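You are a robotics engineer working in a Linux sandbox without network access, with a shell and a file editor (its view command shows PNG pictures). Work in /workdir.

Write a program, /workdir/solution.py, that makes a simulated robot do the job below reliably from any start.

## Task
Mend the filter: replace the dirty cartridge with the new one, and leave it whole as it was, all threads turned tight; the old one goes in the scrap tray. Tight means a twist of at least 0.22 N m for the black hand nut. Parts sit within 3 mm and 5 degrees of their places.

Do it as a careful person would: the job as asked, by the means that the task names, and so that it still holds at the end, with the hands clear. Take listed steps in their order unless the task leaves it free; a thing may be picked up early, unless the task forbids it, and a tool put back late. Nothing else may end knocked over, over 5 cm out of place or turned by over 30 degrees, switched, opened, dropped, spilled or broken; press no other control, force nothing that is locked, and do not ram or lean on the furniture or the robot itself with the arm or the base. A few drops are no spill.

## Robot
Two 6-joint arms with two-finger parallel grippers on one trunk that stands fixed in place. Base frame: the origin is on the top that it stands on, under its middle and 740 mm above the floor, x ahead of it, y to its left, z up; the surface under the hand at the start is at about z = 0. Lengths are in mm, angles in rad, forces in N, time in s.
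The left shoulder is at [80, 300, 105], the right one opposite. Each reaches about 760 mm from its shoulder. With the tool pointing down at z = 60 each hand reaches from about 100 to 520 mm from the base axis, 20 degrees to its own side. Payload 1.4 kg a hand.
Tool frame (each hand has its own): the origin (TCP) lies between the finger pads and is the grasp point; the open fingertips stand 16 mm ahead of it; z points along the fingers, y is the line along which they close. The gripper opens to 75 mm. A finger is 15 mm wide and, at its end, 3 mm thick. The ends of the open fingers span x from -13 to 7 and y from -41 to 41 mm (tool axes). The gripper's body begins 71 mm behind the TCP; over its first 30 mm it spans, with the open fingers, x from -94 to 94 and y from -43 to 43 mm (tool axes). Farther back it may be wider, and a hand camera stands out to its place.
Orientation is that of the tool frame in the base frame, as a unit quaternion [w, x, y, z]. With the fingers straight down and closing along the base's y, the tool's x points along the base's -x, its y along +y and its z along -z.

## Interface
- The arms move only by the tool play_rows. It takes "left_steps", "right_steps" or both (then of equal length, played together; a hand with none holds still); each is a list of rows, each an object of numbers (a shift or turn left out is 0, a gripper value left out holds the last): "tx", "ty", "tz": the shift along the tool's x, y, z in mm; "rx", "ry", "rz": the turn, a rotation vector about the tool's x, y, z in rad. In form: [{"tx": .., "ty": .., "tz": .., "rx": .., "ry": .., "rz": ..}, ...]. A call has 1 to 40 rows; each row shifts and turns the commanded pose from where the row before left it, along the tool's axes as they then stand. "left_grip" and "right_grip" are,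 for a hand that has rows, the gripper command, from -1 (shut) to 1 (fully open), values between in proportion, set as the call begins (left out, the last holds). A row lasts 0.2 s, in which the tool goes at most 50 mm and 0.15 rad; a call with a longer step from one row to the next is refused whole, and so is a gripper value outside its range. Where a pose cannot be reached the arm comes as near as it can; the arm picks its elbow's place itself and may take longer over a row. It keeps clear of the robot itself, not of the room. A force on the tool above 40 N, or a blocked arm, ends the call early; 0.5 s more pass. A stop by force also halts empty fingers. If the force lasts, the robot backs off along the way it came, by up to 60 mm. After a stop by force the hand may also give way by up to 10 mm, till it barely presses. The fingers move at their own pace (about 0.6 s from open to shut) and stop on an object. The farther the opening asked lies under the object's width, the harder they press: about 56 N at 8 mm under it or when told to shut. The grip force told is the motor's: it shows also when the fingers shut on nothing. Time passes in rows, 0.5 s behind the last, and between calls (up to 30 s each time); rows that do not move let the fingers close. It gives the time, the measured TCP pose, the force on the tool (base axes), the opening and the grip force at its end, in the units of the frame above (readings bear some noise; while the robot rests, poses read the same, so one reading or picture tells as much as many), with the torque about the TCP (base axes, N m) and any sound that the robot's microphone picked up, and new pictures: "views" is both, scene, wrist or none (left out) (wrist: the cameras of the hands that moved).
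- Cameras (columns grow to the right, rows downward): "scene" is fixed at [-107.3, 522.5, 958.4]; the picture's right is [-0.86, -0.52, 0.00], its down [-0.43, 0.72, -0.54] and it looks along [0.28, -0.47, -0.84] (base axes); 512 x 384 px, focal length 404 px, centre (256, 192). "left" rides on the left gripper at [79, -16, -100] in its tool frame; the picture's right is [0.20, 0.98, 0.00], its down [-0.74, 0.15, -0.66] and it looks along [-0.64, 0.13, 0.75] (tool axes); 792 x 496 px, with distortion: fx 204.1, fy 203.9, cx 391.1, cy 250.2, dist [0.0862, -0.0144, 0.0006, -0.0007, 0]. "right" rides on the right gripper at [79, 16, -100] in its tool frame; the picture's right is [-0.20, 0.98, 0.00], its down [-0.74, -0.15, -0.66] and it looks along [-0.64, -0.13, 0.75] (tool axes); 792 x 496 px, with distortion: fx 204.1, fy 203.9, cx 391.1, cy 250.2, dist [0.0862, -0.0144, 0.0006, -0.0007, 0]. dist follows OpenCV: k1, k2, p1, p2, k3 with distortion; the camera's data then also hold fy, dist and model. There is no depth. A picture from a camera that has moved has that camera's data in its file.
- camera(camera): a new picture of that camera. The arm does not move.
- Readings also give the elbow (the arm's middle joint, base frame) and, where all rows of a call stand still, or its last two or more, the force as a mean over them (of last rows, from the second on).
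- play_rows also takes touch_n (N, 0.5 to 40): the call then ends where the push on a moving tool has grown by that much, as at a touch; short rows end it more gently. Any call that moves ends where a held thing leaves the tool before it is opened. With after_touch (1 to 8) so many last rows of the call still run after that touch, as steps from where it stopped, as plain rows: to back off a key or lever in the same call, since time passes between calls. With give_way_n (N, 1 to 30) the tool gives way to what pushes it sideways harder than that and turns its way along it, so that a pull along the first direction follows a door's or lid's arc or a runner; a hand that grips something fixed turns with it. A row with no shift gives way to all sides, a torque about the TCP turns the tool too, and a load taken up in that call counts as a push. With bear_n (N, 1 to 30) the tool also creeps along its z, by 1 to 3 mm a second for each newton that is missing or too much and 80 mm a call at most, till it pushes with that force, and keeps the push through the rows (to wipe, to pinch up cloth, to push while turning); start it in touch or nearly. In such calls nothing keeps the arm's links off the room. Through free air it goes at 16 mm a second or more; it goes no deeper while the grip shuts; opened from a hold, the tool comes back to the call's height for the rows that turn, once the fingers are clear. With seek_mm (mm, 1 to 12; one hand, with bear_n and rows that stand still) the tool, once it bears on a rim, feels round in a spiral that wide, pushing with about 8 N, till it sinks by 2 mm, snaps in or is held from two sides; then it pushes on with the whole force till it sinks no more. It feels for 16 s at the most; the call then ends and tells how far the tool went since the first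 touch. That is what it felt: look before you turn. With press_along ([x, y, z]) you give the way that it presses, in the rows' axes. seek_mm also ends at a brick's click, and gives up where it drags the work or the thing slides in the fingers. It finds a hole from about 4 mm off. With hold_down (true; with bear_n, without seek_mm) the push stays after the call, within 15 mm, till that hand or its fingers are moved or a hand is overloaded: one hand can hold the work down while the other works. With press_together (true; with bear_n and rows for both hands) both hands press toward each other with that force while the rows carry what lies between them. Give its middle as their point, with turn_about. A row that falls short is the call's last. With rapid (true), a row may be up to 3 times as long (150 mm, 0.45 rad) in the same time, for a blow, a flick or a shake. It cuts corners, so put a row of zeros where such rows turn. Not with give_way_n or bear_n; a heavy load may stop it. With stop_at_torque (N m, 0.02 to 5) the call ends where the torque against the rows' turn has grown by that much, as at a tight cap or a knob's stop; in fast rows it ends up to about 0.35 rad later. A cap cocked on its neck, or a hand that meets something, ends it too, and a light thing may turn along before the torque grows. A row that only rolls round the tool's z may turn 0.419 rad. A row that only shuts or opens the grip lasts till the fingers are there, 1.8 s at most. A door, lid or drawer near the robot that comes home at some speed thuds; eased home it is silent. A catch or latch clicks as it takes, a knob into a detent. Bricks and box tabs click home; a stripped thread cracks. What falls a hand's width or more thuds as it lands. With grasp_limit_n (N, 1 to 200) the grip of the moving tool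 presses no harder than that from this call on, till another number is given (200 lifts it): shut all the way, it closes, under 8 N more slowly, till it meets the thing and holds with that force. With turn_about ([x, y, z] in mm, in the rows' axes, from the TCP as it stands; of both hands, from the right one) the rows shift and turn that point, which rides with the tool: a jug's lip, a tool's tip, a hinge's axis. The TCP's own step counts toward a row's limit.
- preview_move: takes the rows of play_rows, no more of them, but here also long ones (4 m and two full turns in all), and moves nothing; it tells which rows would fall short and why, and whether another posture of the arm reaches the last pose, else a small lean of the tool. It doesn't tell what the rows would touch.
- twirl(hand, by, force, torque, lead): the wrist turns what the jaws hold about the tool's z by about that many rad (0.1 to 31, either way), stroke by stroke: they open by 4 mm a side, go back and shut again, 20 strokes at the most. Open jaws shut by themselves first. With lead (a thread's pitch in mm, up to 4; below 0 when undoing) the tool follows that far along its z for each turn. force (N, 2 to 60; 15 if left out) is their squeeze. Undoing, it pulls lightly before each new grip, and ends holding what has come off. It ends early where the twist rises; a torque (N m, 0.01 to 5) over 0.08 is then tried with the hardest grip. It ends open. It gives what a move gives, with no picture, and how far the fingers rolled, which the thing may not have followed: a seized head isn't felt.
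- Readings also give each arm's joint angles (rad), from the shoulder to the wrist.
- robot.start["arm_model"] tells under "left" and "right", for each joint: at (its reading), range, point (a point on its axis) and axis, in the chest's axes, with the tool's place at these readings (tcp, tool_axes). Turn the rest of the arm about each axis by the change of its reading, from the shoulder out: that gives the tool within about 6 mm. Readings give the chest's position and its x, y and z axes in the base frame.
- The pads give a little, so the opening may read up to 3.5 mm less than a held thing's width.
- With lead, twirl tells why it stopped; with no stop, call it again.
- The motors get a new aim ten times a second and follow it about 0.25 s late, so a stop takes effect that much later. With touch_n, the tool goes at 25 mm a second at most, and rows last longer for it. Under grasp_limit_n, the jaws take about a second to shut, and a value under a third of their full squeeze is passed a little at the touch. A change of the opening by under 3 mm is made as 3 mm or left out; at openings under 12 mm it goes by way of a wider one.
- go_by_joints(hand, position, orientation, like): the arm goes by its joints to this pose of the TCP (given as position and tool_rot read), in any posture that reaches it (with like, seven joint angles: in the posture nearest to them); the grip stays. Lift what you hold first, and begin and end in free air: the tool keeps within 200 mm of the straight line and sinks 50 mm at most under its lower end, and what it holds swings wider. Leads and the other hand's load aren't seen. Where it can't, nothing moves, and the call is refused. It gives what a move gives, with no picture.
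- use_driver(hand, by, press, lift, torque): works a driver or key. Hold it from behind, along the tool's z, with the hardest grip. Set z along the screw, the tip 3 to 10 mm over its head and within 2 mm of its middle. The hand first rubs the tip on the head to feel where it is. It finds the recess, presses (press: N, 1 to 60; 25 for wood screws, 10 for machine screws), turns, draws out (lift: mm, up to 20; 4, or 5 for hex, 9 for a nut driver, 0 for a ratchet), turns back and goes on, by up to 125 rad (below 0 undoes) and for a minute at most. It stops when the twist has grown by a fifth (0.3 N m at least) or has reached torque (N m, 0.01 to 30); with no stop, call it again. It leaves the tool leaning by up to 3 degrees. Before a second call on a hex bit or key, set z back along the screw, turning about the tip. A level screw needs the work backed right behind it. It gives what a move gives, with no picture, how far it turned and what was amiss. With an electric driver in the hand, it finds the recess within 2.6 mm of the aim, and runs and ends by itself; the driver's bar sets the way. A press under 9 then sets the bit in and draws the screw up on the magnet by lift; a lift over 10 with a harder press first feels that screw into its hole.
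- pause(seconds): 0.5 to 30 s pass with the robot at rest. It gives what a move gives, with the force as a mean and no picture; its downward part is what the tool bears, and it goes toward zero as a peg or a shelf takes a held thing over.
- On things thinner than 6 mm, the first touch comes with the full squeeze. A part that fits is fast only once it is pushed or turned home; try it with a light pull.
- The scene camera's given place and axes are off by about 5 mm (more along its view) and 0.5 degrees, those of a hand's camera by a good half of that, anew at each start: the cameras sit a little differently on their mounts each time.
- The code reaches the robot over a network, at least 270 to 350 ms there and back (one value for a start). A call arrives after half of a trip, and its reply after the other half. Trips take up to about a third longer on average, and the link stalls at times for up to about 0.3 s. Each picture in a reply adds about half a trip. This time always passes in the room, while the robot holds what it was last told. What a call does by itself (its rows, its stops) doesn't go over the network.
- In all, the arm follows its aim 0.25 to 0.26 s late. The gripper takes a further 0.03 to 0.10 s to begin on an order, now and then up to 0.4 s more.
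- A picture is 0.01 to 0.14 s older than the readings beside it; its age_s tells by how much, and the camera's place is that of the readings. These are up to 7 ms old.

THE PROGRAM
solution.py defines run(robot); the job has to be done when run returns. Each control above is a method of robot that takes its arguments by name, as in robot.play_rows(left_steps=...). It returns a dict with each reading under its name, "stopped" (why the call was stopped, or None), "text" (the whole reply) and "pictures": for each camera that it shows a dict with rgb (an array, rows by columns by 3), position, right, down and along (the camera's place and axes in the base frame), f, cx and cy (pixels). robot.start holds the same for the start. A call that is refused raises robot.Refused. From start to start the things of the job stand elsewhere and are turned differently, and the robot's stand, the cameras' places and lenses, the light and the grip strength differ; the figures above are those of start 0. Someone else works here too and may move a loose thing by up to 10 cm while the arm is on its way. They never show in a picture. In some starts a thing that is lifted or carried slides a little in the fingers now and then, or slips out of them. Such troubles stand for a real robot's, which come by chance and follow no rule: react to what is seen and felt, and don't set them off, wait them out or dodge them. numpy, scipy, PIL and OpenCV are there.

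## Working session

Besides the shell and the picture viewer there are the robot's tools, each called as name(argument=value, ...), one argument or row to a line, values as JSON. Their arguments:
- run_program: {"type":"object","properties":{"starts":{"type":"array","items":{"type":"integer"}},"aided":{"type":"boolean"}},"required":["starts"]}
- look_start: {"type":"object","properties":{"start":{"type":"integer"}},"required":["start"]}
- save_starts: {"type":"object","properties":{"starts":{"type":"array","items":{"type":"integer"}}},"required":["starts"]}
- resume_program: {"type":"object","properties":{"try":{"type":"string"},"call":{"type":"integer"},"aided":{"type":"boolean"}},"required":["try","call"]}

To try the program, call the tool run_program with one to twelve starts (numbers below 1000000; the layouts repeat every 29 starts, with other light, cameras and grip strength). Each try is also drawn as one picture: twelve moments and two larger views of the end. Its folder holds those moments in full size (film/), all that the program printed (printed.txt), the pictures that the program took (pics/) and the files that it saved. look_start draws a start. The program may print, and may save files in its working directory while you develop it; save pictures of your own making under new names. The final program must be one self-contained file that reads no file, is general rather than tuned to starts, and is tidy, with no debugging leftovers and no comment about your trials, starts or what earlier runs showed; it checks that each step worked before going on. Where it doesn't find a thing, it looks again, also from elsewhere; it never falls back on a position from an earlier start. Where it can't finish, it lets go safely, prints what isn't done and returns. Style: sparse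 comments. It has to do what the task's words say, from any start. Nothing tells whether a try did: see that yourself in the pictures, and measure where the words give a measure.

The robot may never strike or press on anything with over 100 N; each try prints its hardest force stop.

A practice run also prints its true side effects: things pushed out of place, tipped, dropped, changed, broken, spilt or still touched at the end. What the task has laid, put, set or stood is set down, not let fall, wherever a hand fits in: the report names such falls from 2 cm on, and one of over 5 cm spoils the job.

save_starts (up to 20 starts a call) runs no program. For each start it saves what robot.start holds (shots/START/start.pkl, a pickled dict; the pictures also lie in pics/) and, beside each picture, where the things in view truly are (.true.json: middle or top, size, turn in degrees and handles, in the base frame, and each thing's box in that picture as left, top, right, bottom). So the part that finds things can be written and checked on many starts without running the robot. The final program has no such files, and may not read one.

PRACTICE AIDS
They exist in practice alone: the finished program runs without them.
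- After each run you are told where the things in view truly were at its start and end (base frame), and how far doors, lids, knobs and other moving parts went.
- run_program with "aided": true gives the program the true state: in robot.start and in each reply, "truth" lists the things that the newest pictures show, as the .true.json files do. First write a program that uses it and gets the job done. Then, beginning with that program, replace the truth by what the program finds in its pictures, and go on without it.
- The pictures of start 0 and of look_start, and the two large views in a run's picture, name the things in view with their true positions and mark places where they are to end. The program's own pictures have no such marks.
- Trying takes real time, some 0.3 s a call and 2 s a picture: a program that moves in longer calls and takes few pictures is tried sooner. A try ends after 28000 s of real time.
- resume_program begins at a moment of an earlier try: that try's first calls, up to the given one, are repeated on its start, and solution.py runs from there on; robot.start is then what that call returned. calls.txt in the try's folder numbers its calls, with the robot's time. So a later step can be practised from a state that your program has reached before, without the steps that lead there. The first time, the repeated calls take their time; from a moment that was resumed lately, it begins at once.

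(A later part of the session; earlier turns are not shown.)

```bash
cd /workdir; cat dev/sol.py | sed -n 1,480p
```

```text
"""Mend the water filter: nut and housing off, dirty cartridge to the tray, new one on, housing and nut back."""
from collections import namedtuple

import cv2
import numpy as np
from scipy.linalg import block_diag
from scipy.ndimage import gaussian_filter1d, map_coordinates
from scipy.spatial.transform import Rotation

UP = np.array([0.0, 0.0, 1.0])
FLAT = np.array([1.0, 1.0, 0.0])
inv = np.linalg.inv
norm = np.linalg.norm
rad = np.radians


class Trouble(Exception):
    """A step did not work."""


# ---------------------------------------------------------------- geometry

def frame(shift=(0, 0, 0), turn=(0, 0, 0)):
    pose = np.eye(4)
    pose[:3, :3] = cv2.Rodrigues(np.array(turn, float))[0]
    pose[:3, 3] = shift
    return pose


def turn_of(pose):
    return Rotation.from_matrix(pose[:3, :3]).as_rotvec()


def step(start, goal):
    """Shift and turn from start to goal, in the axes of start."""
    between = inv(start) @ goal
    return np.r_[between[:3, 3], turn_of(between)]


def gap(one, other):
    """How far two poses are apart, a degree counting as 3.5 mm."""
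    return norm(step(one, other) * (1, 1, 1, 200, 200, 200))


def apply(pose, points):
    return np.asarray(points, float) @ pose[:3, :3].T + pose[:3, 3]


def spin(point, angle):
    """A turn about the vertical through point."""
    return frame(point, UP * angle) @ frame(-np.asarray(point, float))


def raised(pose, height):
    return frame(UP * height) @ pose


def aim(point, heading, tilt):
    """Tool pose with the fingers down, leaning toward heading."""
    return frame(point, UP * heading) @ frame(turn=(0, np.pi - tilt, 0))


def heading_of(pose):
    return np.arctan2(-pose[0, 1], pose[1, 1])


def tilt_of(pose):
    return np.arctan2(-pose[2, 0], -pose[2, 2])


def is_plain(tilt):
    """Whether the arm can go high and far with the tool at this lean."""
    return 0 < tilt < 0.75


def polar(radius, angle, height=0):
    return np.stack(np.broadcast_arrays(radius * np.cos(angle), radius * np.sin(angle), height), -1)


def lattice(x, y, z, spacing):
    """Points at even spacing within so far of the origin along each axis."""
    axes = [spacing * np.arange(-(n // spacing), n // spacing + 1) for n in (x, y, z)]
    return np.stack(np.meshgrid(*axes), -1).reshape(-1, 3).astype(float)


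def wrap(angle, period=2 * np.pi):
    return (angle + period / 2) % period - period / 2


def outline(profile, eye, spacing):
    """Points, outward normals and tangents on the silhouette of a convex turned solid."""
    corners = np.array([(0, profile[0][1]), *profile, (0, profile[-1][1])], float)
    sides = np.diff(corners, axis=0)
    lengths = norm(sides, axis=1)
    sides /= lengths[:, None]
    faces = np.c_[sides[:, 1], -sides[:, 0]]
    away, toward = max(np.hypot(*eye[:2]), 1e-6), np.arctan2(eye[1], eye[0])
    rows = []
    for j in range(1, len(corners) - 1):
        r, z = corners[j]
        a = np.linspace(0, 2 * np.pi, max(16, int(2 * np.pi * r / spacing)), endpoint=False)
        seen = [f[0] * (away * np.cos(a - toward) - r) + f[1] * (eye[2] - z) > 0 for f in faces[j - 1:j + 1]]
        rows += [(b, r, z, *(faces[j - 1] + faces[j]), 0, 0, 1) for b in a[seen[0] != seen[1]]]
        if j < len(corners) - 2:
            k = (r - faces[j, 1] * (eye[2] - z) / faces[j, 0]) / away
            if abs(k) < 1:
                rows += [(toward + s * np.arccos(k), *(corners[j] + sides[j] * t), *faces[j], *sides[j], 0)
                         for s in (-1, 1) for t in np.arange(spacing / 2, lengths[j] - 1, spacing)]
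    a, r, z, nr, nz, tr, tz, ta = np.array(rows).reshape(-1, 8).T
    return polar(r, a, z), polar(nr, a, nz), polar(tr, a, tz) + polar(ta, a + np.pi / 2)


def crosses(points, ways, profile, margin):
    """Which of the rays from points along ways pass through a turned solid."""
    r, z = np.array(profile, float).T
    ways = ways / norm(ways, axis=1)[:, None]
    path = points[:, None] + ways[:, None] * np.r_[1:30:1.5, 30:260:4][:, None]
    radius = np.interp(path[..., 2], np.r_[z[0] - margin, z, z[-1] + margin], np.r_[r[0], r, r[-1]] + margin, -1, -1)
    return (np.hypot(path[..., 0], path[..., 1]) < radius).any(1)


def clearance(pose, posts):
    """The least gap between the hand at pose and upright cylinders (x, y, radius, top)."""
    balls = apply(pose, HAND[:, :3])[:, None]
    aside = norm(balls[..., :2] - posts[:, :2], axis=-1) - posts[:, 2]
    over = balls[..., 2] - posts[:, 3]
    apart = np.where((aside > 0) & (over > 0), np.hypot(aside, over), np.maximum(aside, over))
    return (apart - HAND[:, 3:]).min()


# ---------------------------------------------------------------- the hand and the parts

OPEN = 75.0
# the rim of an open finger in the tool frame, and balls (x, y, z, radius) that enclose the hand
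FINGER = np.array([(-40, 37.5, -34), (-6.3, 37.2, 13.1), (6, 37.3, 14), (7.5, 39.4, 12.8), (8.2, 43.7, -14.8), (8.6, 54, -40)])
FINGER_ROOT = np.array([(-55, 37.5, -72), (-55, 66, -72), (10, 66, -72), (10, 37.5, -72)])
HAND = np.array([(x, s * y, z, r) for s in (-1, 1)
                 for x, y, z, r in ((79, 16, -105, 24), (-43, 20, -95, 45), (-18, 45, -50, 25), (-2, 38, 2, 11),
                                    (-43, 0, -160, 45), (-43, 0, -225, 45))])
TRUNK = np.array([(-10, 0, 50, 130), (-60, 0, 40, 1000)])
# the top of the spout's pipe as (radius, degrees before its mouth, height)
SPOUT = np.array([(72, 13.5, 20), (80, 10.5, 20), (88, 8, 20), (96, 6, 20), (104, 4, 21),
                  (119, 2.5, 117), (127, 2, 124), (137, 1, 127), (147, 0.5, 126), (156, 0, 121)])
TRAY = np.array([85, 70])
ROD_TOP = 152.0
CARRY = 168.0
PITCH = 1.25
TWIST = 0.34
# how far a fit may shift (mm) and lean (rad) a thing
FIXED = (0.5, 0.5, 0.5, 0.003, 0.003)
LOOSE = (15, 15, 1.5, 0.004, 0.004)
ON_ROD = (1.5, 1.5, 4, 0.02, 0.02)
HELD = (3, 3, 3, 0.06, 0.06)

# a convex piece of a part as a (radius, height) profile; shade is the colour cue that marks its outline
Solid = namedtuple("Solid", "profile shade", defaults=[None])
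# height of the tool over a part's foot, how far it can slide down, its width there, the squeeze,
# and the tool's leans (degrees, best first) for taking it when it stands and when it has fallen
Grip = namedtuple("Grip", "level slack width force standing fallen")


def finger(points, sign, opening):
    return (points - (0, (OPEN - opening) / 2, 0)) * (1, sign, 1)


def hole(radius, height):
    return Solid([(radius, height - 0.01), (radius, height + 0.01)], "hole")


class Thing:
    """A turned part that stands, is held, or rides on the filter's base.

    Its pose is an upright frame under its middle, also when it has fallen over by pitch quarter turns.
    """

    def __init__(self, name, home, grip, *solids, pitches=(0, 1), period=2 * np.pi):
        self.name, self.home, self.seat, self.grip, self.own = name, home, home, grip, solids
        self.pitches, self.period = pitches, period
        self.height = max(s.profile[-1][1] for s in solids)
        self.radius = max(r for s in solids for r, _ in s.profile)
        self.pose = self.arm = self.taken = self.in_hand = None
        self.well_held = self.tumbled = False
        self.floor = self.pitch = 0
        self.riders = []

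    @property
    def solids(self):
        housed = max(self.riders, key=lambda rider: rider.radius, default=None)
        return [*self.own] + [Solid([(r, z + rider.seat) for r, z in s.profile],
                                    s.shade if rider is housed or rider.seat > housed.seat else None)
                              for rider in self.riders for s in rider.own]

    @property
    def body(self):
        """The frame of its solids within its pose."""
        middle = self.radius if self.pitch == 1 else self.height / 2
        return frame(UP * middle, (0, self.pitch * np.pi / 2, 0)) @ frame(-UP * self.height / 2)

    @property
    def place(self):
        return self.pose[:3, 3]

    @property
    def slide(self):
        """How far it has slid down in the fingers."""
        return max(0, inv(self.in_hand)[2, 3] - inv(self.taken)[2, 3])

    @property
    def lean(self):
        return tilt_of(inv(self.in_hand))

    def stand(self, place, yaw=0):
        self.pose, self.floor, self.arm = frame(place, UP * yaw), place[2], None

    def facing(self, heading, tilt):
        """The heading nearest to the given one from which the hand can take it."""
        if self.pitch != 1 or self.arm:
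            return heading
        return heading + wrap(heading_of(self.pose) + np.pi * (tilt > 0) - heading, self.period)

    def grasp(self, place, heading, tilt):
        """The tool's pose for taking the thing where it stands or lies."""
        within = frame(place)
        if self.pitch == 1:
            back = np.pi * (tilt > 0)
            within = frame(place, UP * (self.facing(heading, tilt) - back)) @ self.body
            heading, tilt = back, tilt - np.copysign(np.pi / 2, tilt)
        level = self.grip.level + 15 * (np.cos(abs(tilt) - 0.47) - 1)
        return within @ aim(polar(-np.clip(8 * np.tan(tilt), -5, 5), heading, level), heading, tilt)

    def carried(self, place, heading):
        """The tool's pose that holds the thing upright at place, as it now lies in the fingers."""
        pose = frame(place) @ inv(self.in_hand)
        return spin(place, heading - heading_of(pose)) @ pose


def cartridge(name, shade, fallen, *holes):
    return Thing(name, 30, Grip(72, 35, 55, 25, (15, 20, 25, 30, 35, 40), fallen), Solid([(28.5, 0), (28.5, 5)], shade),
                 Solid([(27.6, 5), (27.6, 85)], shade), Solid([(28.5, 85), (28.5, 90)], shade), *holes, period=np.pi)


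# ---------------------------------------------------------------- pictures

class View:
    def __init__(self, picture):
        self.picture = picture  # dbg
        axes = np.array([picture[k] for k in ("right", "down", "along")]).T
        self.pose = frame(picture["position"], turn_of(axes))
        self.focal = np.array([picture["f"], picture.get("fy", picture["f"])])
        self.centre = np.array([picture["cx"], picture["cy"]]) - 0.5
        self.lens = picture.get("dist", np.zeros(5))
        rgb = picture["rgb"].astype(np.float32)
        self.blocked = np.zeros(rgb.shape[:2], np.uint8)
        r, g, b = rgb.transpose(2, 0, 1)
        warm = (r + g) / 2
        self.wood = (b < 0.75 * warm) & (b > 0.25 * warm) & (g > 0.72 * r) & (g < 1.1 * r) & (warm > 45)
        self.red = (r > 1.45 * g) & (r > 1.25 * b) & (b > 0.7 * g) & (r > 40)
        table = np.median(rgb[self.wood], axis=0) if self.wood.sum() > 500 else np.array([175.0, 155.0, 85.0])
        light = table[:2].mean()
        self.shades = {"pale": (b - warm * table[2] / light) / light * 2,
                       "blue": (b - r) / light,
                       "dark": -rgb.max(2) / light,
                       "hole": -rgb.max(2) / light,
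                       "finger": -warm / light}

    def project(self, points, pose=None):
        local = apply(inv(self.pose if pose is None else pose), points)
        depth = np.maximum(local[..., 2], 0.35 * norm(local, axis=-1))
        x, y = local[..., 0] / depth, local[..., 1] / depth
        k1, k2, p1, p2 = self.lens[:4]
        rr = np.minimum(x * x + y * y, 4.5)
        gain = 1 + k1 * rr + k2 * rr * rr
        pixels = np.stack([x * gain + 2 * p1 * x * y + p2 * (rr + 2 * x * x),
                           y * gain + p1 * (rr + 2 * y * y) + 2 * p2 * x * y], -1) * self.focal + self.centre
        return np.where((depth > local[..., 2])[..., None], -99.0, pixels)

    def sample(self, image, pixels, order=1):
        return map_coordinates(image, [pixels[..., 1], pixels[..., 0]], order=order, mode="nearest")

    def block(self, points, pose=None):
        """Leave out of account what the hull of these points covers."""
        hull = cv2.convexHull(self.project(points, pose).round().astype(np.int32))
        cv2.fillConvexPoly(self.blocked, hull, 1)
        cv2.polylines(self.blocked, [hull], True, 1, 6)

    def shows(self, pixels):
        inside = ((pixels > 3) & (pixels < np.array(self.blocked.shape[::-1]) - 4)).all(-1)
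        return inside & (self.sample(self.blocked, pixels, 0) == 0)

    def plan(self, mask, height=0):
        """A mask of the picture laid flat on the table's grid."""
        pixels = self.project(GRID + UP * height)
        return self.sample(mask, pixels, 0) & self.shows(pixels) & (norm(GRID - self.pose[:3, 3], axis=-1) < 750)

    def across(self, points, outward, along, pose=None):
        """Pixels of outline points and the unit directions out of the outline."""
        pixels = self.project(points, pose)
        run, out = (self.project(points + 0.1 * d, pose) - pixels for d in (along, outward))
        normal = run[:, ::-1] * (1, -1) / (norm(run, axis=1)[:, None] + 1e-12)
        return pixels, normal * np.sign((normal * out).sum(1))[:, None]

    def edges(self, shade, pixels, normal, reach):
        """The strongest fall of a colour cue near each pixel, and whether there is one."""
        steps = np.arange(-reach - 1.5, reach + 1.6, 0.5)
        line = pixels[:, None] + normal[:, None] * steps[:, None]
        aside = (normal[:, ::-1] * (1, -1))[:, None]
        values = sum(self.sample(self.shades[shade], line + k * aside) for k in (-1, 0, 1)) / 3
        fall, steps = values[:, :-4] - values[:, 4:], steps[2:-2]
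        best = np.clip((fall * np.exp(-0.5 * (steps / reach) ** 2)).argmax(1), 1, len(steps) - 2)
        rows = np.arange(len(pixels))
        for _ in range(2):
            best = np.clip(best + np.argmax([fall[rows, best + k] for k in (-1, 0, 1)], 0) - 1, 1, len(steps) - 2)
        before, peak, after = (fall[rows, best + k] for k in (-1, 0, 1))
        shift = steps[best] + 0.25 * (before - after) / np.minimum(before - 2 * peak + after, -1e-9)
        found = (peak > 0.05) & (peak >= before) & (peak >= after)
        return pixels + normal * np.where(found, shift, 0)[:, None], found

    def spout_votes(self, base):
        """For each degree round the filter, how much the picture shows a gleaming pipe there."""
        angles = rad(np.arange(360)[:, None] + SPOUT[:, 1])
        lines = [self.project(base + polar(SPOUT[:, 0], angles + side / SPOUT[:, 0], SPOUT[:, 2])) for side in (-11, 0, 11)]
        one, middle, other = (self.sample(self.shades["pale"], line) for line in lines)
        seen = np.all([self.shows(line) for line in lines], 0)
        return (np.clip(middle - np.maximum(one, other) - 0.1, 0, 0.5) * seen).sum(1)


CELL = 5
GRID = np.stack(np.meshgrid(np.arange(-100, 600, CELL), np.arange(-750, 750, CELL), 0.0, indexing="ij"), -1)[:, :, 0]


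# ---------------------------------------------------------------- arms

class Arm:
    JOINTS = [0, 1, 3, 4, 5, 6]

    def __init__(self, start, side):
        model = start["arm_model"][side]
        chest = frame(start["chest position"], turn_of(np.array(start["chest axes"]).T))
        self.side = side
        self.zero, self.limits = np.array(model["at"])[self.JOINTS], np.array(model["range"])[self.JOINTS]
        self.points = apply(chest, np.array(model["point"])[self.JOINTS])
        self.axes = np.array(model["axis"])[self.JOINTS] @ chest[:3, :3].T
        self.axes /= norm(self.axes, axis=1)[:, None]
        self.tool = chest @ frame(model["tcp"], turn_of(np.array(model["tool_axes"]).T))
        self.foot = self.points[0] * FLAT
        self.outward = np.sign(self.foot[1])
        self.read(start)
        self.anchor()
        self.held = None
        self.mount = inv(self.reading) @ View(start["pictures"][side]).pose
        # six joint offsets, the shift and turn of the camera on its mount, and a shift of the whole arm
        self.errors = np.zeros(15)
        spread = np.diag(np.r_[rad([0.6, 0.6, 0.6, 4.5, 3.0, 3.0]), [2.7] * 3, rad([0.25] * 3), [3.0] * 3])
        spread[12:, :6] = -self.slopes(self.chain(self.joints))[:3] @ spread[:6, :6]
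        self.doubt = spread @ spread.T

    def read(self, reply):
        def get(name):
            return np.array(reply[f"{self.side}_{name}"], float)
        self.reading = frame(get("position"), Rotation.from_quat(np.roll(get("tool_rot"), -1)).as_rotvec())
        self.joints = get("joint angles")[self.JOINTS]
        self.force, self.moment = get("contact_force"), get("moment")
        self.opening = float(get("gripper_width"))

    def anchor(self):
        """Rows are relative, so count the next ones from where the free hand has come to rest."""
        self.ordered = self.reading

    def chain(self, joints):
        links = [np.eye(4)]
        for point, axis, angle in zip(self.points, self.axes, joints - self.zero):
            links.append(links[-1] @ frame(point, axis * angle) @ frame(-point))
        return links

    def forward(self, joints):
        return self.chain(joints)[-1] @ self.tool

    def slopes(self, links):
        axes = np.array([link[:3, :3] @ axis for link, axis in zip(links, self.axes)])
        levers = (links[-1] @ self.tool)[:3, 3] - [apply(link, point) for link, point in zip(links, self.points)]
        return np.vstack([np.cross(axes, levers).T, 200 * axes.T])

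    def solve(self, pose, joints=None):
        """Motor angles that truly bring the tool to pose, and their least room to a limit."""
        if joints is None:
            joints = np.array([self.axes[0, 2] * self.bearing(pose[:3, 3]), 0.1, 1.7, 1.1, np.pi / 2, 0])
        for _ in range(30):
            links = self.chain(joints + self.errors[:6])
            tool = frame(self.errors[12:]) @ links[-1] @ self.tool
            miss = np.r_[pose[:3, 3] - tool[:3, 3], 200 * turn_of(pose[:3, :3] @ tool[:3, :3].T)]
            if np.abs(miss).max() < 0.01:
                return joints, np.minimum(joints - self.limits[:, 0], self.limits[:, 1] - joints).min()
            slope = self.slopes(links)
            change = np.linalg.solve(slope.T @ slope + 10 * np.eye(6), slope.T @ miss)
            joints = joints + change * min(1, 0.4 / np.abs(change).max())
        return joints, -1.0

    def room(self, *poses):
        """The least room at these poses: to a joint's limit in rad, or between the hand and the robot in dm."""
        rooms = []
        for pose in poses:
            joints, room = self.solve(pose)
            links = self.chain(joints)
            shoulder, elbow = (apply(links[k], self.points[k]) for k in (1, 2))
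            bones = np.r_[np.linspace(self.foot, shoulder, 6), np.linspace(shoulder, elbow, 16)]
            hand = apply(links[-1] @ self.tool, [(79, -16 * self.outward, -105), (-18, 45, -50), (-18, -45, -50)])
            rooms += [room, clearance(pose, TRUNK) / 100, *(norm(hand[:, None] - bones, axis=-1).min(1) - (67, 78, 78)) / 100]
        return min(rooms)

    def correct(self, pose, errors=None):
        """Where the tool truly is when the motors put it at pose, in the present posture."""
        errors = self.errors if errors is None else errors
        return frame(errors[12:]) @ self.forward(self.joints + errors[:6]) @ inv(self.forward(self.joints)) @ pose

    @property
    def pose(self):
        return self.correct(self.reading)

    @property
    def goal(self):
        return self.correct(self.ordered)

    def lens_pose(self, errors):
        return frame(errors[6:9]) @ self.mount @ frame(turn=errors[9:12])

    def bearing(self, point):
        return np.arctan2(point[1] - self.foot[1], point[0] - self.foot[0])

    def distance(self, point):
        return np.hypot(point[0] - self.foot[0], point[1] - self.foot[1])

    def post(self, radius, bearing, height, tilt):
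        return aim(self.foot + polar(radius, bearing, height), bearing, tilt)

    def midway(self, pose, height):
        """The same bearing and lean as pose, at a reach where the arm gets high."""
        bearing = self.bearing(pose[:3, 3])
        point = self.foot + polar(np.clip(self.distance(pose[:3, 3]), 210, 290), bearing, height)
        return spin(point, bearing - heading_of(pose)) @ frame(point - pose[:3, 3]) @ pose

    def within_reach(self, pose, fallback):
        """Pose, or the first on the way from it to fallback that the arm can take."""
        for share in np.linspace(0, 1, 11):
            tried = pose @ frame(*np.split(step(pose, fallback) * share, 2))
            if self.room(tried) > 0.03:
                break
        return tried


class Mover:
    """Moves the arms by true poses."""

    def __init__(self, robot):
        self.robot = robot
        self.arms = [Arm(robot.start, side) for side in ("left", "right")]

    def play(self, arm, poses, **options):
        """Take the tool through poses, one row each. Returns whether it was stopped."""
        joints, orders = arm.joints, []
        for pose in poses:
            joints, room = arm.solve(pose, joints)
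            if room < -0.04:
                raise Trouble(f"the {arm.side} arm cannot reach {pose[:3, 3].round()}")
            orders.append(arm.forward(joints))
        return self.order(arm, orders, **options)

    def order(self, arm, orders, grip=None, **options):
        if grip is not None:
            options[arm.side + "_grip"] = float(np.clip(2 * grip / OPEN - 1, -1, 1))
        way, stopped = [arm.ordered], False
        for goal in orders:
            shift, turn = np.split(step(way[-1], goal), 2)
            count = 1 + int(max(norm(shift) / 48, norm(turn) / 0.145))
            way += [way[-1] @ frame(shift * k / count, turn * k / count) for k in range(1, count + 1)]
        for first in range(0, len(way) - 1, 40):
            part = way[first:first + 41]
            rows = [dict(zip(("tx", "ty", "tz", "rx", "ry", "rz"), map(float, step(a, b)))) for a, b in zip(part, part[1:])]
            stopped = bool(self.call(arm, rows, **options)["stopped"])
            arm.ordered = part[-1]
            if stopped:
```

```bash
cd /workdir; cat dev/sol.py | sed -n 480,900p
```

```text
            if stopped:
                self.call(arm, [{}] * 2)
                arm.anchor()
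                break
        if arm.held and arm.opening < arm.held.grip.width - 8:
            thing, arm.held = arm.held, None
            thing.arm = None
            raise Trouble(f"the {thing.name} left the fingers")
        return stopped

    def call(self, arm, rows, **options):
        try:
            reply = self.robot.play_rows(**{arm.side + "_steps": rows}, **options)
        except self.robot.Refused as refusal:
            raise Trouble(f"a move was refused: {refusal}")
        for each in self.arms:
            each.read(reply)
            if each.held:
                each.held.pose = each.pose @ each.held.in_hand
        return reply

    def path(self, arm, start, goal, pace):
        """Eased steps from start to goal, swinging round the arm's foot."""
        swing = wrap(arm.bearing(goal[:3, 3]) - arm.bearing(start[:3, 3]))
        near = spin(arm.foot, -swing) @ goal
        shift, turn = near[:3, 3] - start[:3, 3], turn_of(inv(start) @ near)
        length = np.hypot(norm(shift), swing * max(arm.distance(p[:3, 3]) for p in (start, goal)))
        count = int(np.ceil(max(length / pace, (norm(turn) + abs(swing)) / min(0.09, pace / 200), 1e-3)))
        even = np.arange(1, count + 1) / count
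        shares = even - 0.45 * np.sin(2 * np.pi * even) / (2 * np.pi)
        poses = [spin(arm.foot, swing * t) @ frame(shift * t) @ start @ frame(turn=turn * t) for t in shares]
        if norm(turn) > 0.3 and min(arm.solve(pose)[1] for pose in poses) < -0.03:
            # the shortest turn leaves the wrist's range, so turn the way that the joints do
            first, last = (arm.solve(pose)[0] + arm.errors[:6] for pose in (start, goal))
            for pose, t in zip(poses[:-1], shares):
                pose[:3, :3] = arm.forward(first + t * (last - first))[:3, :3]
        return poses

    def move(self, arm, *goals, pace=25, **options):
        poses = [pose for a, b in zip((arm.goal, *goals), goals) for pose in self.path(arm, a, b, pace)]
        if self.play(arm, poses, **options):
            raise Trouble(f"the {arm.side} arm met something")
        arm.anchor()

    def feel(self, arm, goal, force=7, pace=5):
        """Go toward goal till something is truly in the way. Returns how far short of goal that is."""
        short = np.inf
        for _ in range(5):
            if not self.play(arm, self.path(arm, arm.goal, goal, pace), touch_n=force):
                arm.anchor()
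                return 0
            before, short = short, norm(step(arm.pose, goal)[:3])
            if short > before - 1.5:
                break
        return short

    def settle(self, arm, goal, within=1.0, lean=0.5, tries=3):
        """Nudge the tool past its joints' friction and sag till it rests at goal."""
        arm.anchor()
        if gap(arm.pose, goal) > 5:
            self.move(arm, goal, pace=8)
        for _ in range(tries):
            miss = step(arm.pose, goal)
            if norm(miss[:3]) < within and norm(miss[3:]) < rad(lean):
                break
            self.order(arm, [arm.ordered @ frame(*np.split(np.clip(0.8 * miss, -5, 5), 2))] * 2)
            arm.anchor()

    def grip(self, arm, opening, **options):
        self.order(arm, [arm.ordered] * 2, opening, **options)

    def cruising(self, arm):
        """The tool's height at which it, and what it holds, passes over everything."""
        return CARRY + arm.pose[2, 3] - arm.held.place[2] if arm.held else 200

    def aloft(self, arm, pose):
        return arm.within_reach(raised(pose, max(0, self.cruising(arm) - pose[2, 3])), pose)

    def travel(self, arm, goal, **options):
        def plain(pose):
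            if arm.held or is_plain(tilt_of(pose)):
                return pose
            return arm.post(np.clip(arm.distance(pose[:3, 3]), 200, 400), arm.bearing(pose[:3, 3]), 200, rad(30))

        way = [self.aloft(arm, arm.goal), self.aloft(arm, goal)]
        if norm(step(*way)[:3]) > 110:
            ends = [plain(pose) for pose in way]
            way[1:1] = [ends[0], *(arm.midway(pose, self.cruising(arm)) for pose in ends), ends[1]]
        self.move(arm, *way, goal, pace=18 if arm.held else 28, **options)


# ---------------------------------------------------------------- sight

class Watcher(Mover):
    """Keeps track of the things; every look also refines how far the arm's readings are off."""

    def __init__(self, robot):
        super().__init__(robot)
        self.base = Thing("filter", 0, None, Solid([(62, 0), (64.8, 5), (64.8, 20.9), (61.2, 29.1)], "pale"),
                          Solid([(48, 29.1), (47.5, 38.5)]), Solid([(4, 38.5), (4, ROD_TOP)]))
        self.housing = Thing("housing", 30, Grip(119, 12, 40.6, 45, (30, 35, 40), (-45, 45, -35, 35, -25, -10)),
                             Solid([(41.5, 0), (41.5, 92.4)]), Solid([(42, 92.5), (42, 95.4), (38.2, 99.6)], "blue"),
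                             Solid([(20.3, 99.6), (20.3, 114)], "blue"), hole(4.6, 114))
        self.nut = Thing("nut", 144, Grip(20, 12, 34.5, 30, (18, 22, 26), (-45, 45)), Solid([(10, 0), (10, 4.9)], "dark"),
                         Solid([(17.1, 4.9), (17.1, 17)], "dark"), hole(4.2, 0), hole(4.2, 17), pitches=(0, 1, 2))
        self.new = cartridge("new cartridge", "pale", (-45, 45, -35, 35, -25), hole(13, 0), hole(13, 90))
        self.old = cartridge("dirty cartridge", "dark", (20, 30, 40))
        self.base.riders = [self.old, self.housing, self.nut]
        self.things = [self.base, self.housing, self.nut, self.new, self.old]
        # both arms' errors and the place of the filter, with their covariance
        self.state = np.zeros(32)
        self.doubt = block_diag(*(arm.doubt for arm in self.arms), np.eye(2))
        self.spout = np.zeros(360)
        self.bare = np.zeros(GRID.shape[:2], bool)
        self.tray = None

    def picture(self, arm):
        view = View(self.call(arm, [{}], views="wrist")["pictures"][arm.side])
        view.hand = view.pose @ inv(arm.mount)
        lens = arm.lens_pose(arm.errors)
        for sign in (-1, 1):
            view.block(finger(np.r_[FINGER, FINGER_ROOT], sign, arm.opening), lens)
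        view.blocked[332:, 197:588] = 1
        view.pose = arm.correct(view.hand) @ lens
        return view

    def contours(self, view, thing, pose, spacing=3.0, camera=None):
        """(shade, points, outward, along) for each stretch of a thing's outline that should show."""
        camera = view.pose if camera is None else camera
        body, solids, found = thing.body, thing.solids, []
        pose = pose @ body
        eye = apply(inv(pose), camera[:3, 3])
        spacing *= max(0.5, norm(eye - UP * thing.height / 2) / view.focal[0])
        others = [(inv(other.pose @ other.body) @ pose, s, 1.5) for other in self.things
                  if other is not thing and other.pose is not None for s in other.solids]
        for solid in solids:
            if not solid.shade:
                continue
            points, outward, along = outline(solid.profile, eye, spacing)
            keep = view.shows(view.project(apply(pose, points), camera))
            for link, rival, margin in [(np.eye(4), s, 0) for s in solids if s is not solid] + others:
                if keep.any() and rival.shade != "hole":
                    there = apply(link, points[keep])
                    ways = apply(link, eye) - there
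                    lost = crosses(there, ways, rival.profile, margin)
                    if rival.shade == solid.shade:
                        lost |= crosses(there, -ways, rival.profile, margin)
                    keep[keep] = ~lost
            if keep.any():
                found.append((solid.shade, apply(body, points[keep]), *(d[keep] @ body[:3, :3].T for d in (outward, along))))
        return found

    def finger_contours(self, arm):
        along = np.diff(FINGER, axis=0)
        steps = [(j, t) for j, n in enumerate((14, 4, 2, 8, 10)) for t in (np.arange(n) + 0.5) / n]
        points = np.array([FINGER[j] + along[j] * t for j, t in steps])
        outward = np.array([((0, -1, 0), (0, -1, 1), (0, 0, 1), (0, 1, 0.2), (0, 1, 0.2))[j] for j, _ in steps])
        along = np.array([along[j] / norm(along[j]) for j, _ in steps])
        return [("finger", finger(points, s, arm.opening) - (0, arm.outward / 2, 0), outward * (1, s, 1), along * (1, s, 1))
                for s in (-1, 1)]

    def search(self, view, thing, poses, shifts):
        """Which of the poses, moved by one of the shifts, fits the thing's outline to the picture best: (score, pose)."""
        blurred = {shade: cv2.GaussianBlur(image, (0, 0), 1.2) for shade, image in view.shades.items()}
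        best = (0.0, np.eye(4))
        for pose in poses:
            votes = []
            for shade, points, outward, along in self.contours(view, thing, pose, 5 if view.focal[0] < 300 else 2.5):
                normal = view.across(points, outward, along, inv(pose) @ view.pose)[1]
                pixels = view.project(apply(pose, points) + shifts[:, None])
                fall = view.sample(blurred[shade], pixels - 2 * normal) - view.sample(blurred[shade], pixels + 2 * normal)
                votes.append(np.tanh(fall / 0.2) * view.shows(pixels))
            if votes:
                scores = np.hstack(votes).sum(1) / (sum(v.shape[1] for v in votes) + 8)
                best = max(best, (scores.max(), frame(shifts[scores.argmax()]) @ pose), key=lambda b: b[0])
        return best

    def scan(self, view, thing, centre, radius):
        """Search within radius of centre for a thing at its present pitch: (score, pose)."""
        tiles = lattice(radius + 18, radius + 18, 0, 36)
        tiles = centre + tiles[norm(tiles, axis=1) <= radius + 18]
        yaws = nudges = [0]
        if thing.pitch == 1:
            pixels = view.project(tiles[:, None] + lattice(24, 24, 0, 6) + UP * thing.radius)
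            tiles = tiles[(view.shows(pixels) & ~view.sample(view.wood, pixels, 0)).sum(1) > 2]
            yaws, nudges = np.arange(0, thing.period, rad(15)), rad(np.arange(-12, 13, 2))
        rough = self.search(view, thing, [frame(tile, UP * yaw) for tile in tiles for yaw in yaws], lattice(18, 18, 0, 3))[1]
        return self.search(view, thing, [rough @ frame(turn=UP * nudge) for nudge in nudges], lattice(8, 8, 0, 1))

    def adjust(self, arm, view, thing, spread, reaches=(8, 5, 2.5), blob=None):
        """Fit a thing's outline (or the fingers') in a hand's picture. Returns whether it matched."""
        own = np.arange(15) + 15 * self.arms.index(arm)
        prior = np.r_[self.state, np.zeros(6)]
        weight = inv(block_diag(self.doubt, np.diag(np.square([*spread, 0.1 if thing and thing.pitch == 1 else 1e-3]))))

        def poses(x):
            hand, change = arm.correct(view.hand, x[own]), frame(x[32:35], x[35:])
            if thing is None:
                pose = hand
            elif thing.arm:
                pivot = frame(apply(thing.body, UP * min(thing.grip.level - 8, thing.height - 5)))
                pose = hand @ thing.in_hand @ pivot @ change @ inv(pivot)
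            else:
                place = x[30:32] if thing is self.base else thing.place[:2]
                pose = frame((*place, thing.floor), UP * heading_of(thing.pose)) @ change
            return hand @ arm.lens_pose(x[own]), pose, hand

        def misses(x):
            camera, pose, _ = poses(x)
            return ((view.project(points, inv(pose) @ camera) - targets) * normals).sum(1)

        x = prior.copy()
        for reach in reaches:
            camera, pose, _ = poses(x)
            parts = []
            for shade, *contour in self.contours(view, thing, pose, camera=camera) if thing else self.finger_contours(arm):
                pixels, normal = view.across(*contour, inv(pose) @ camera)
                if reach:
                    pixels, found = view.edges(shade, pixels, normal, reach)
                else:
                    pixels, found = blob[(normal @ blob.T).argmax(1)], np.full(len(pixels), shade == "blue")
                parts.append((contour[0][found], pixels[found], normal[found], found))
            if sum(len(part[0]) for part in parts) < 15:
                self.debug(view, thing, np.zeros((1, 2)), np.zeros(1), 0, 0, pose)  # dbg
                return False
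            points, targets, normals, found = (np.concatenate(column) for column in zip(*parts))
            noise = max(0.3, (reach or 8) / 8) * np.sqrt(max(1, len(points) / 20))
            for _ in range(4):
                miss, slope = misses(x), np.zeros((len(points), 38))
                for k in np.r_[own, 30:38]:
                    slope[:, k] = (misses(x + 1e-4 * np.eye(38)[k]) - miss) / 1e-4
                trust = 1 / (1 + (miss / max(0.5, (reach or 8) / 4, np.median(np.abs(miss)))) ** 2) / noise ** 2
                certainty = weight + slope.T @ (slope * trust[:, None])
                x = x - np.linalg.solve(certainty, weight @ (x - prior) + slope.T @ (trust * miss))
        self.debug(view, thing, targets, misses(x), (np.abs(misses(x)) < 0.9).sum() / len(found), (x - prior) @ weight @ (x - prior), poses(x)[1])  # dbg
        if (np.abs(misses(x)) < 0.9).sum() < 0.55 * len(found) or (x - prior) @ weight @ (x - prior) > 60:
            return False
        view.pose, pose, hand = poses(x)
        self.state, self.doubt = x[:32], inv(certainty)[:32, :32]
        arm.errors = self.state[own]
        if thing:
            thing.pose = pose
            if thing.arm:
                thing.in_hand = inv(hand) @ pose
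        return True

    def suppose(self, thing, pose):
        thing.stand(pose[:3, 3], heading_of(pose))
        if thing is self.base:
            self.state[30:] = pose[:2, 3]
            self.doubt = block_diag(self.doubt[:30, :30], 12 ** 2 * np.eye(2))
            self.spout *= 0.1

    def lock_on(self, arm, view):
        """First sight of the filter, when the arm may still be centimetres off: start from its blue cap."""
        count, labels, stats, middles = cv2.connectedComponentsWithStats((view.shades["blue"] > 0.22).astype(np.uint8))
        offs = norm(middles - view.project(self.base.place + UP * 125), axis=1)
        for k in sorted((k for k in range(1, count) if stats[k, 4] > 400 and offs[k] < 160), key=lambda k: offs[k]):
            blob = cv2.convexHull(np.argwhere(labels == k)[:, ::-1].astype(np.float32))[:, 0]
            if self.adjust(arm, view, self.base, FIXED, (0, 0, 0, 5, 14, 9, 5, 2.5, 2.5), blob):
                return True
        return False

    def pick_out(self, arm, view, thing, centre, radius):
        """Search a picture for a thing within radius of centre; one that has tumbled may lie in any way."""
        before = thing.pose, thing.floor, thing.pitch, self.state.copy(), self.doubt
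        finds = []
        for thing.pitch in thing.pitches if thing.tumbled else [thing.pitch]:
            finds.append((*self.scan(view, thing, centre, radius), thing.pitch))
        print("search", thing.name, [(round(float(a), 2), p[:2, 3].round().tolist(), round(np.degrees(heading_of(p))), k) for a, p, k in finds])  # dbg
        score, pose, thing.pitch = max(finds, key=lambda find: find[0])
        if score > 0.45:
            self.suppose(thing, pose)
            if self.adjust(arm, view, thing, FIXED if thing is self.base else LOOSE):
                return True
        thing.pose, thing.floor, thing.pitch, self.state, self.doubt = before
        return False

    def sight(self, arm, thing, view=None):
        """Look at a thing on the table, and follow it if it has been moved."""
        view = view or self.picture(arm)
        spread = FIXED if thing is self.base else LOOSE
        seen = not thing.tumbled and any(self.adjust(arm, view, thing, spread, r) for r in ((8, 5, 2.5), (16, 10, 5, 2.5)))
        seen = seen or self.pick_out(arm, view, thing, thing.place * FLAT + UP * thing.floor, 130)
        if seen and thing is self.base:
            self.spout += view.spout_votes(thing.place)
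        return seen

    def check_hold(self, arm, view=None):
        """See how the held thing now lies in the fingers. If it can't be made out, reckon with the worst."""
        view = view or self.picture(arm)
        thing, hand = arm.held, arm.correct(view.hand)
        poses = [hand @ frame(turn=(0, swing, 0)) @ thing.taken @ frame(-UP * drop)
                 for swing in rad(np.arange(-24, 25, 4)) for drop in range(0, thing.grip.slack, 8)]
        stays = self.search(view, thing, [hand @ thing.in_hand], lattice(1, 1, 1, 1))[0]
        score, pose = self.search(view, thing, poses, lattice(8, 0, 4, 2) @ hand[:3, :3].T)
        print("hold", round(stays, 2), round(score, 2), step(hand @ thing.in_hand, pose).round(2))  # dbg
        guesses = [thing.in_hand, inv(hand) @ pose]
        for thing.in_hand in guesses[::-1] if score > max(stays + 0.1, 0.6) else guesses:
            if self.adjust(arm, view, thing, HELD, (6, 4, 2.5)):
                return True
        thing.in_hand = thing.taken @ frame(-UP * thing.grip.slack)
        thing.pose = hand @ thing.in_hand
        return False

    def level_on_rod(self, arm, thing, guess):
        """The height of the foot of a part on the filter's rod, or None if it isn't seen there."""
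        riders, pose, view = self.base.riders, thing.pose, self.picture(arm)
        self.base.riders = [rider for rider in riders if rider is not thing]
        thing.stand(self.base.place * FLAT + UP * guess)
        self.sight(arm, self.base, view)
        thing.stand(self.base.place * FLAT + UP * guess)
        level = thing.place[2] - self.base.place[2] if self.adjust(arm, view, thing, ON_ROD) else None
        self.base.riders, thing.pose = riders, pose
        return level

    def see_tray(self, view):
        """Match the tray's shape to the red in a picture, which may show only a part of it."""
        if self.old.arm:
            rims = polar(self.old.radius, rad(np.arange(0, 360, 20))[:, None], (0, self.old.height))
            view.block(apply(self.old.pose @ self.old.body, rims.reshape(-1, 3)))
        red = view.plan(view.red, 27).astype(np.float32)
        votes = 2 * red - view.plan(np.ones_like(view.red), 27)
        cells = np.stack(np.mgrid[-30:31, -30:31, :1], -1)[:, :, 0] * CELL
        best = (0, None)
        for yaw in rad(np.arange(0, 180, 6)):
            beyond = (np.abs(apply(frame(turn=-UP * yaw), cells))[..., :2] - TRAY).max(-1)
            inside, around = (beyond < 0).astype(np.float32), ((beyond > 15) & (beyond < 35)).astype(np.float32)
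            scores = (cv2.filter2D(votes, -1, inside) - cv2.filter2D(red, -1, around)) / inside.sum()
            middle = GRID[np.unravel_index(scores.argmax(), scores.shape)]
            best = max(best, (scores.max(), frame(middle + UP * 4, UP * yaw)), key=lambda b: b[0])
        print("tray", round(float(best[0]), 2), best[1] is not None and (best[1][:2, 3].round(), round(np.degrees(heading_of(best[1])))))  # dbg
        if best[0] > 0.3:
            self.tray = best[1]
        return best[0] > 0.3

    def posts(self, apart=()):
        """What stands in a hand's way, as (x, y, radius, top)."""
        posts = [*TRUNK] + [(*arm.foot[:2], 45, 10) for arm in self.arms]
        for thing in self.things:
            if thing not in apart and thing.pose is not None and not thing.arm:
                posts += [(*thing.place[:2], max(r for r, _ in s.profile), thing.floor + s.profile[-1][1]) for s in thing.solids]
        votes = gaussian_filter1d(self.spout, 2, mode="wrap")
        for angle in rad(np.flatnonzero(votes >= 0.75 * votes.max())):
            posts += [(*(self.base.place + polar(radius, angle))[:2], 14, 130) for radius in (112, 137, 160)]
        if self.tray is not None:
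            rim = [(*TRAY * way / np.abs(way).max(), 0) for way in polar(1, rad(np.arange(0, 360, 15)))[:, :2]]
            posts += [(x, y, 8, 30) for x, y, _ in apply(self.tray, rim)]
        return np.array(posts, float)


# ---------------------------------------------------------------- the job

class Job(Watcher):
    def __init__(self, robot):
        super().__init__(robot)
        self.busy = None
        self.steps = [(self.nut, self.put_aside, "take off the nut"),
                      (self.housing, self.put_aside, "take off the housing"),
                      (self.old, self.put_in_tray, "put the dirty cartridge in the tray"),
                      (self.new, self.put_on_base, "fit the new cartridge"),
                      (self.housing, self.put_on_base, "put the housing back"),
                      (self.nut, self.screw_on, "tighten the nut")]

    def mend(self):
        self.survey()
        while self.steps:
            self.mark()  # dbg
            self.transfer(*self.steps[0][:2])
            del self.steps[0]

    def transfer(self, thing, put):
        """Take a thing and put it. After a setback, or with a grip that doesn't suit, set it aside and begin anew."""
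        for attempt in range(16):
            try:
                if not thing.arm:
                    self.take(thing, put)
                way = put if thing.well_held else self.put_aside
                way(thing.arm, thing)
                if way == put and not (thing.pitch and thing is not self.old):
                    return
            except Trouble as trouble:
                print(f"Setback with the {thing.name}: {trouble}")
                self.recover(thing)
                if attempt > 1 and put == self.put_in_tray and self.in_tray(thing):
                    return
        raise Trouble(f"there were too many setbacks with the {thing.name}")

    def recover(self, thing):
        arm = self.busy
        thing.well_held = False
        if not arm.held:
            self.grip(arm, OPEN)
        self.move(arm, self.aloft(arm, arm.goal), pace=8)
        if thing.arm or thing in self.base.riders:
            return
        if thing.pose is not None and self.near_rod(thing, thing.place):
            thing.pitch = 0
            level = self.level_on_rod(arm, thing, ROD_TOP if thing is self.nut else thing.home + 2)
            if level is not None:
                return self.mount(thing, level)
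        thing.tumbled = True
        self.find(thing)

    def in_tray(self, thing):
        return self.tray is not None and not thing.arm and (np.abs(apply(inv(self.tray), thing.place)[:2]) < TRAY - 20).all()

    def near_rod(self, thing, place):
        return norm((place - self.base.place)[:2]) < thing.radius + 20

    def mount(self, thing, level):
        if thing.arm:
            thing.arm.held = None
        thing.seat, thing.arm, thing.pose, thing.tumbled = level, None, None, False
        self.base.riders.append(thing)

    def use(self, arm):
        if self.busy not in (None, arm):
            self.park(self.busy)
        self.busy = arm
```

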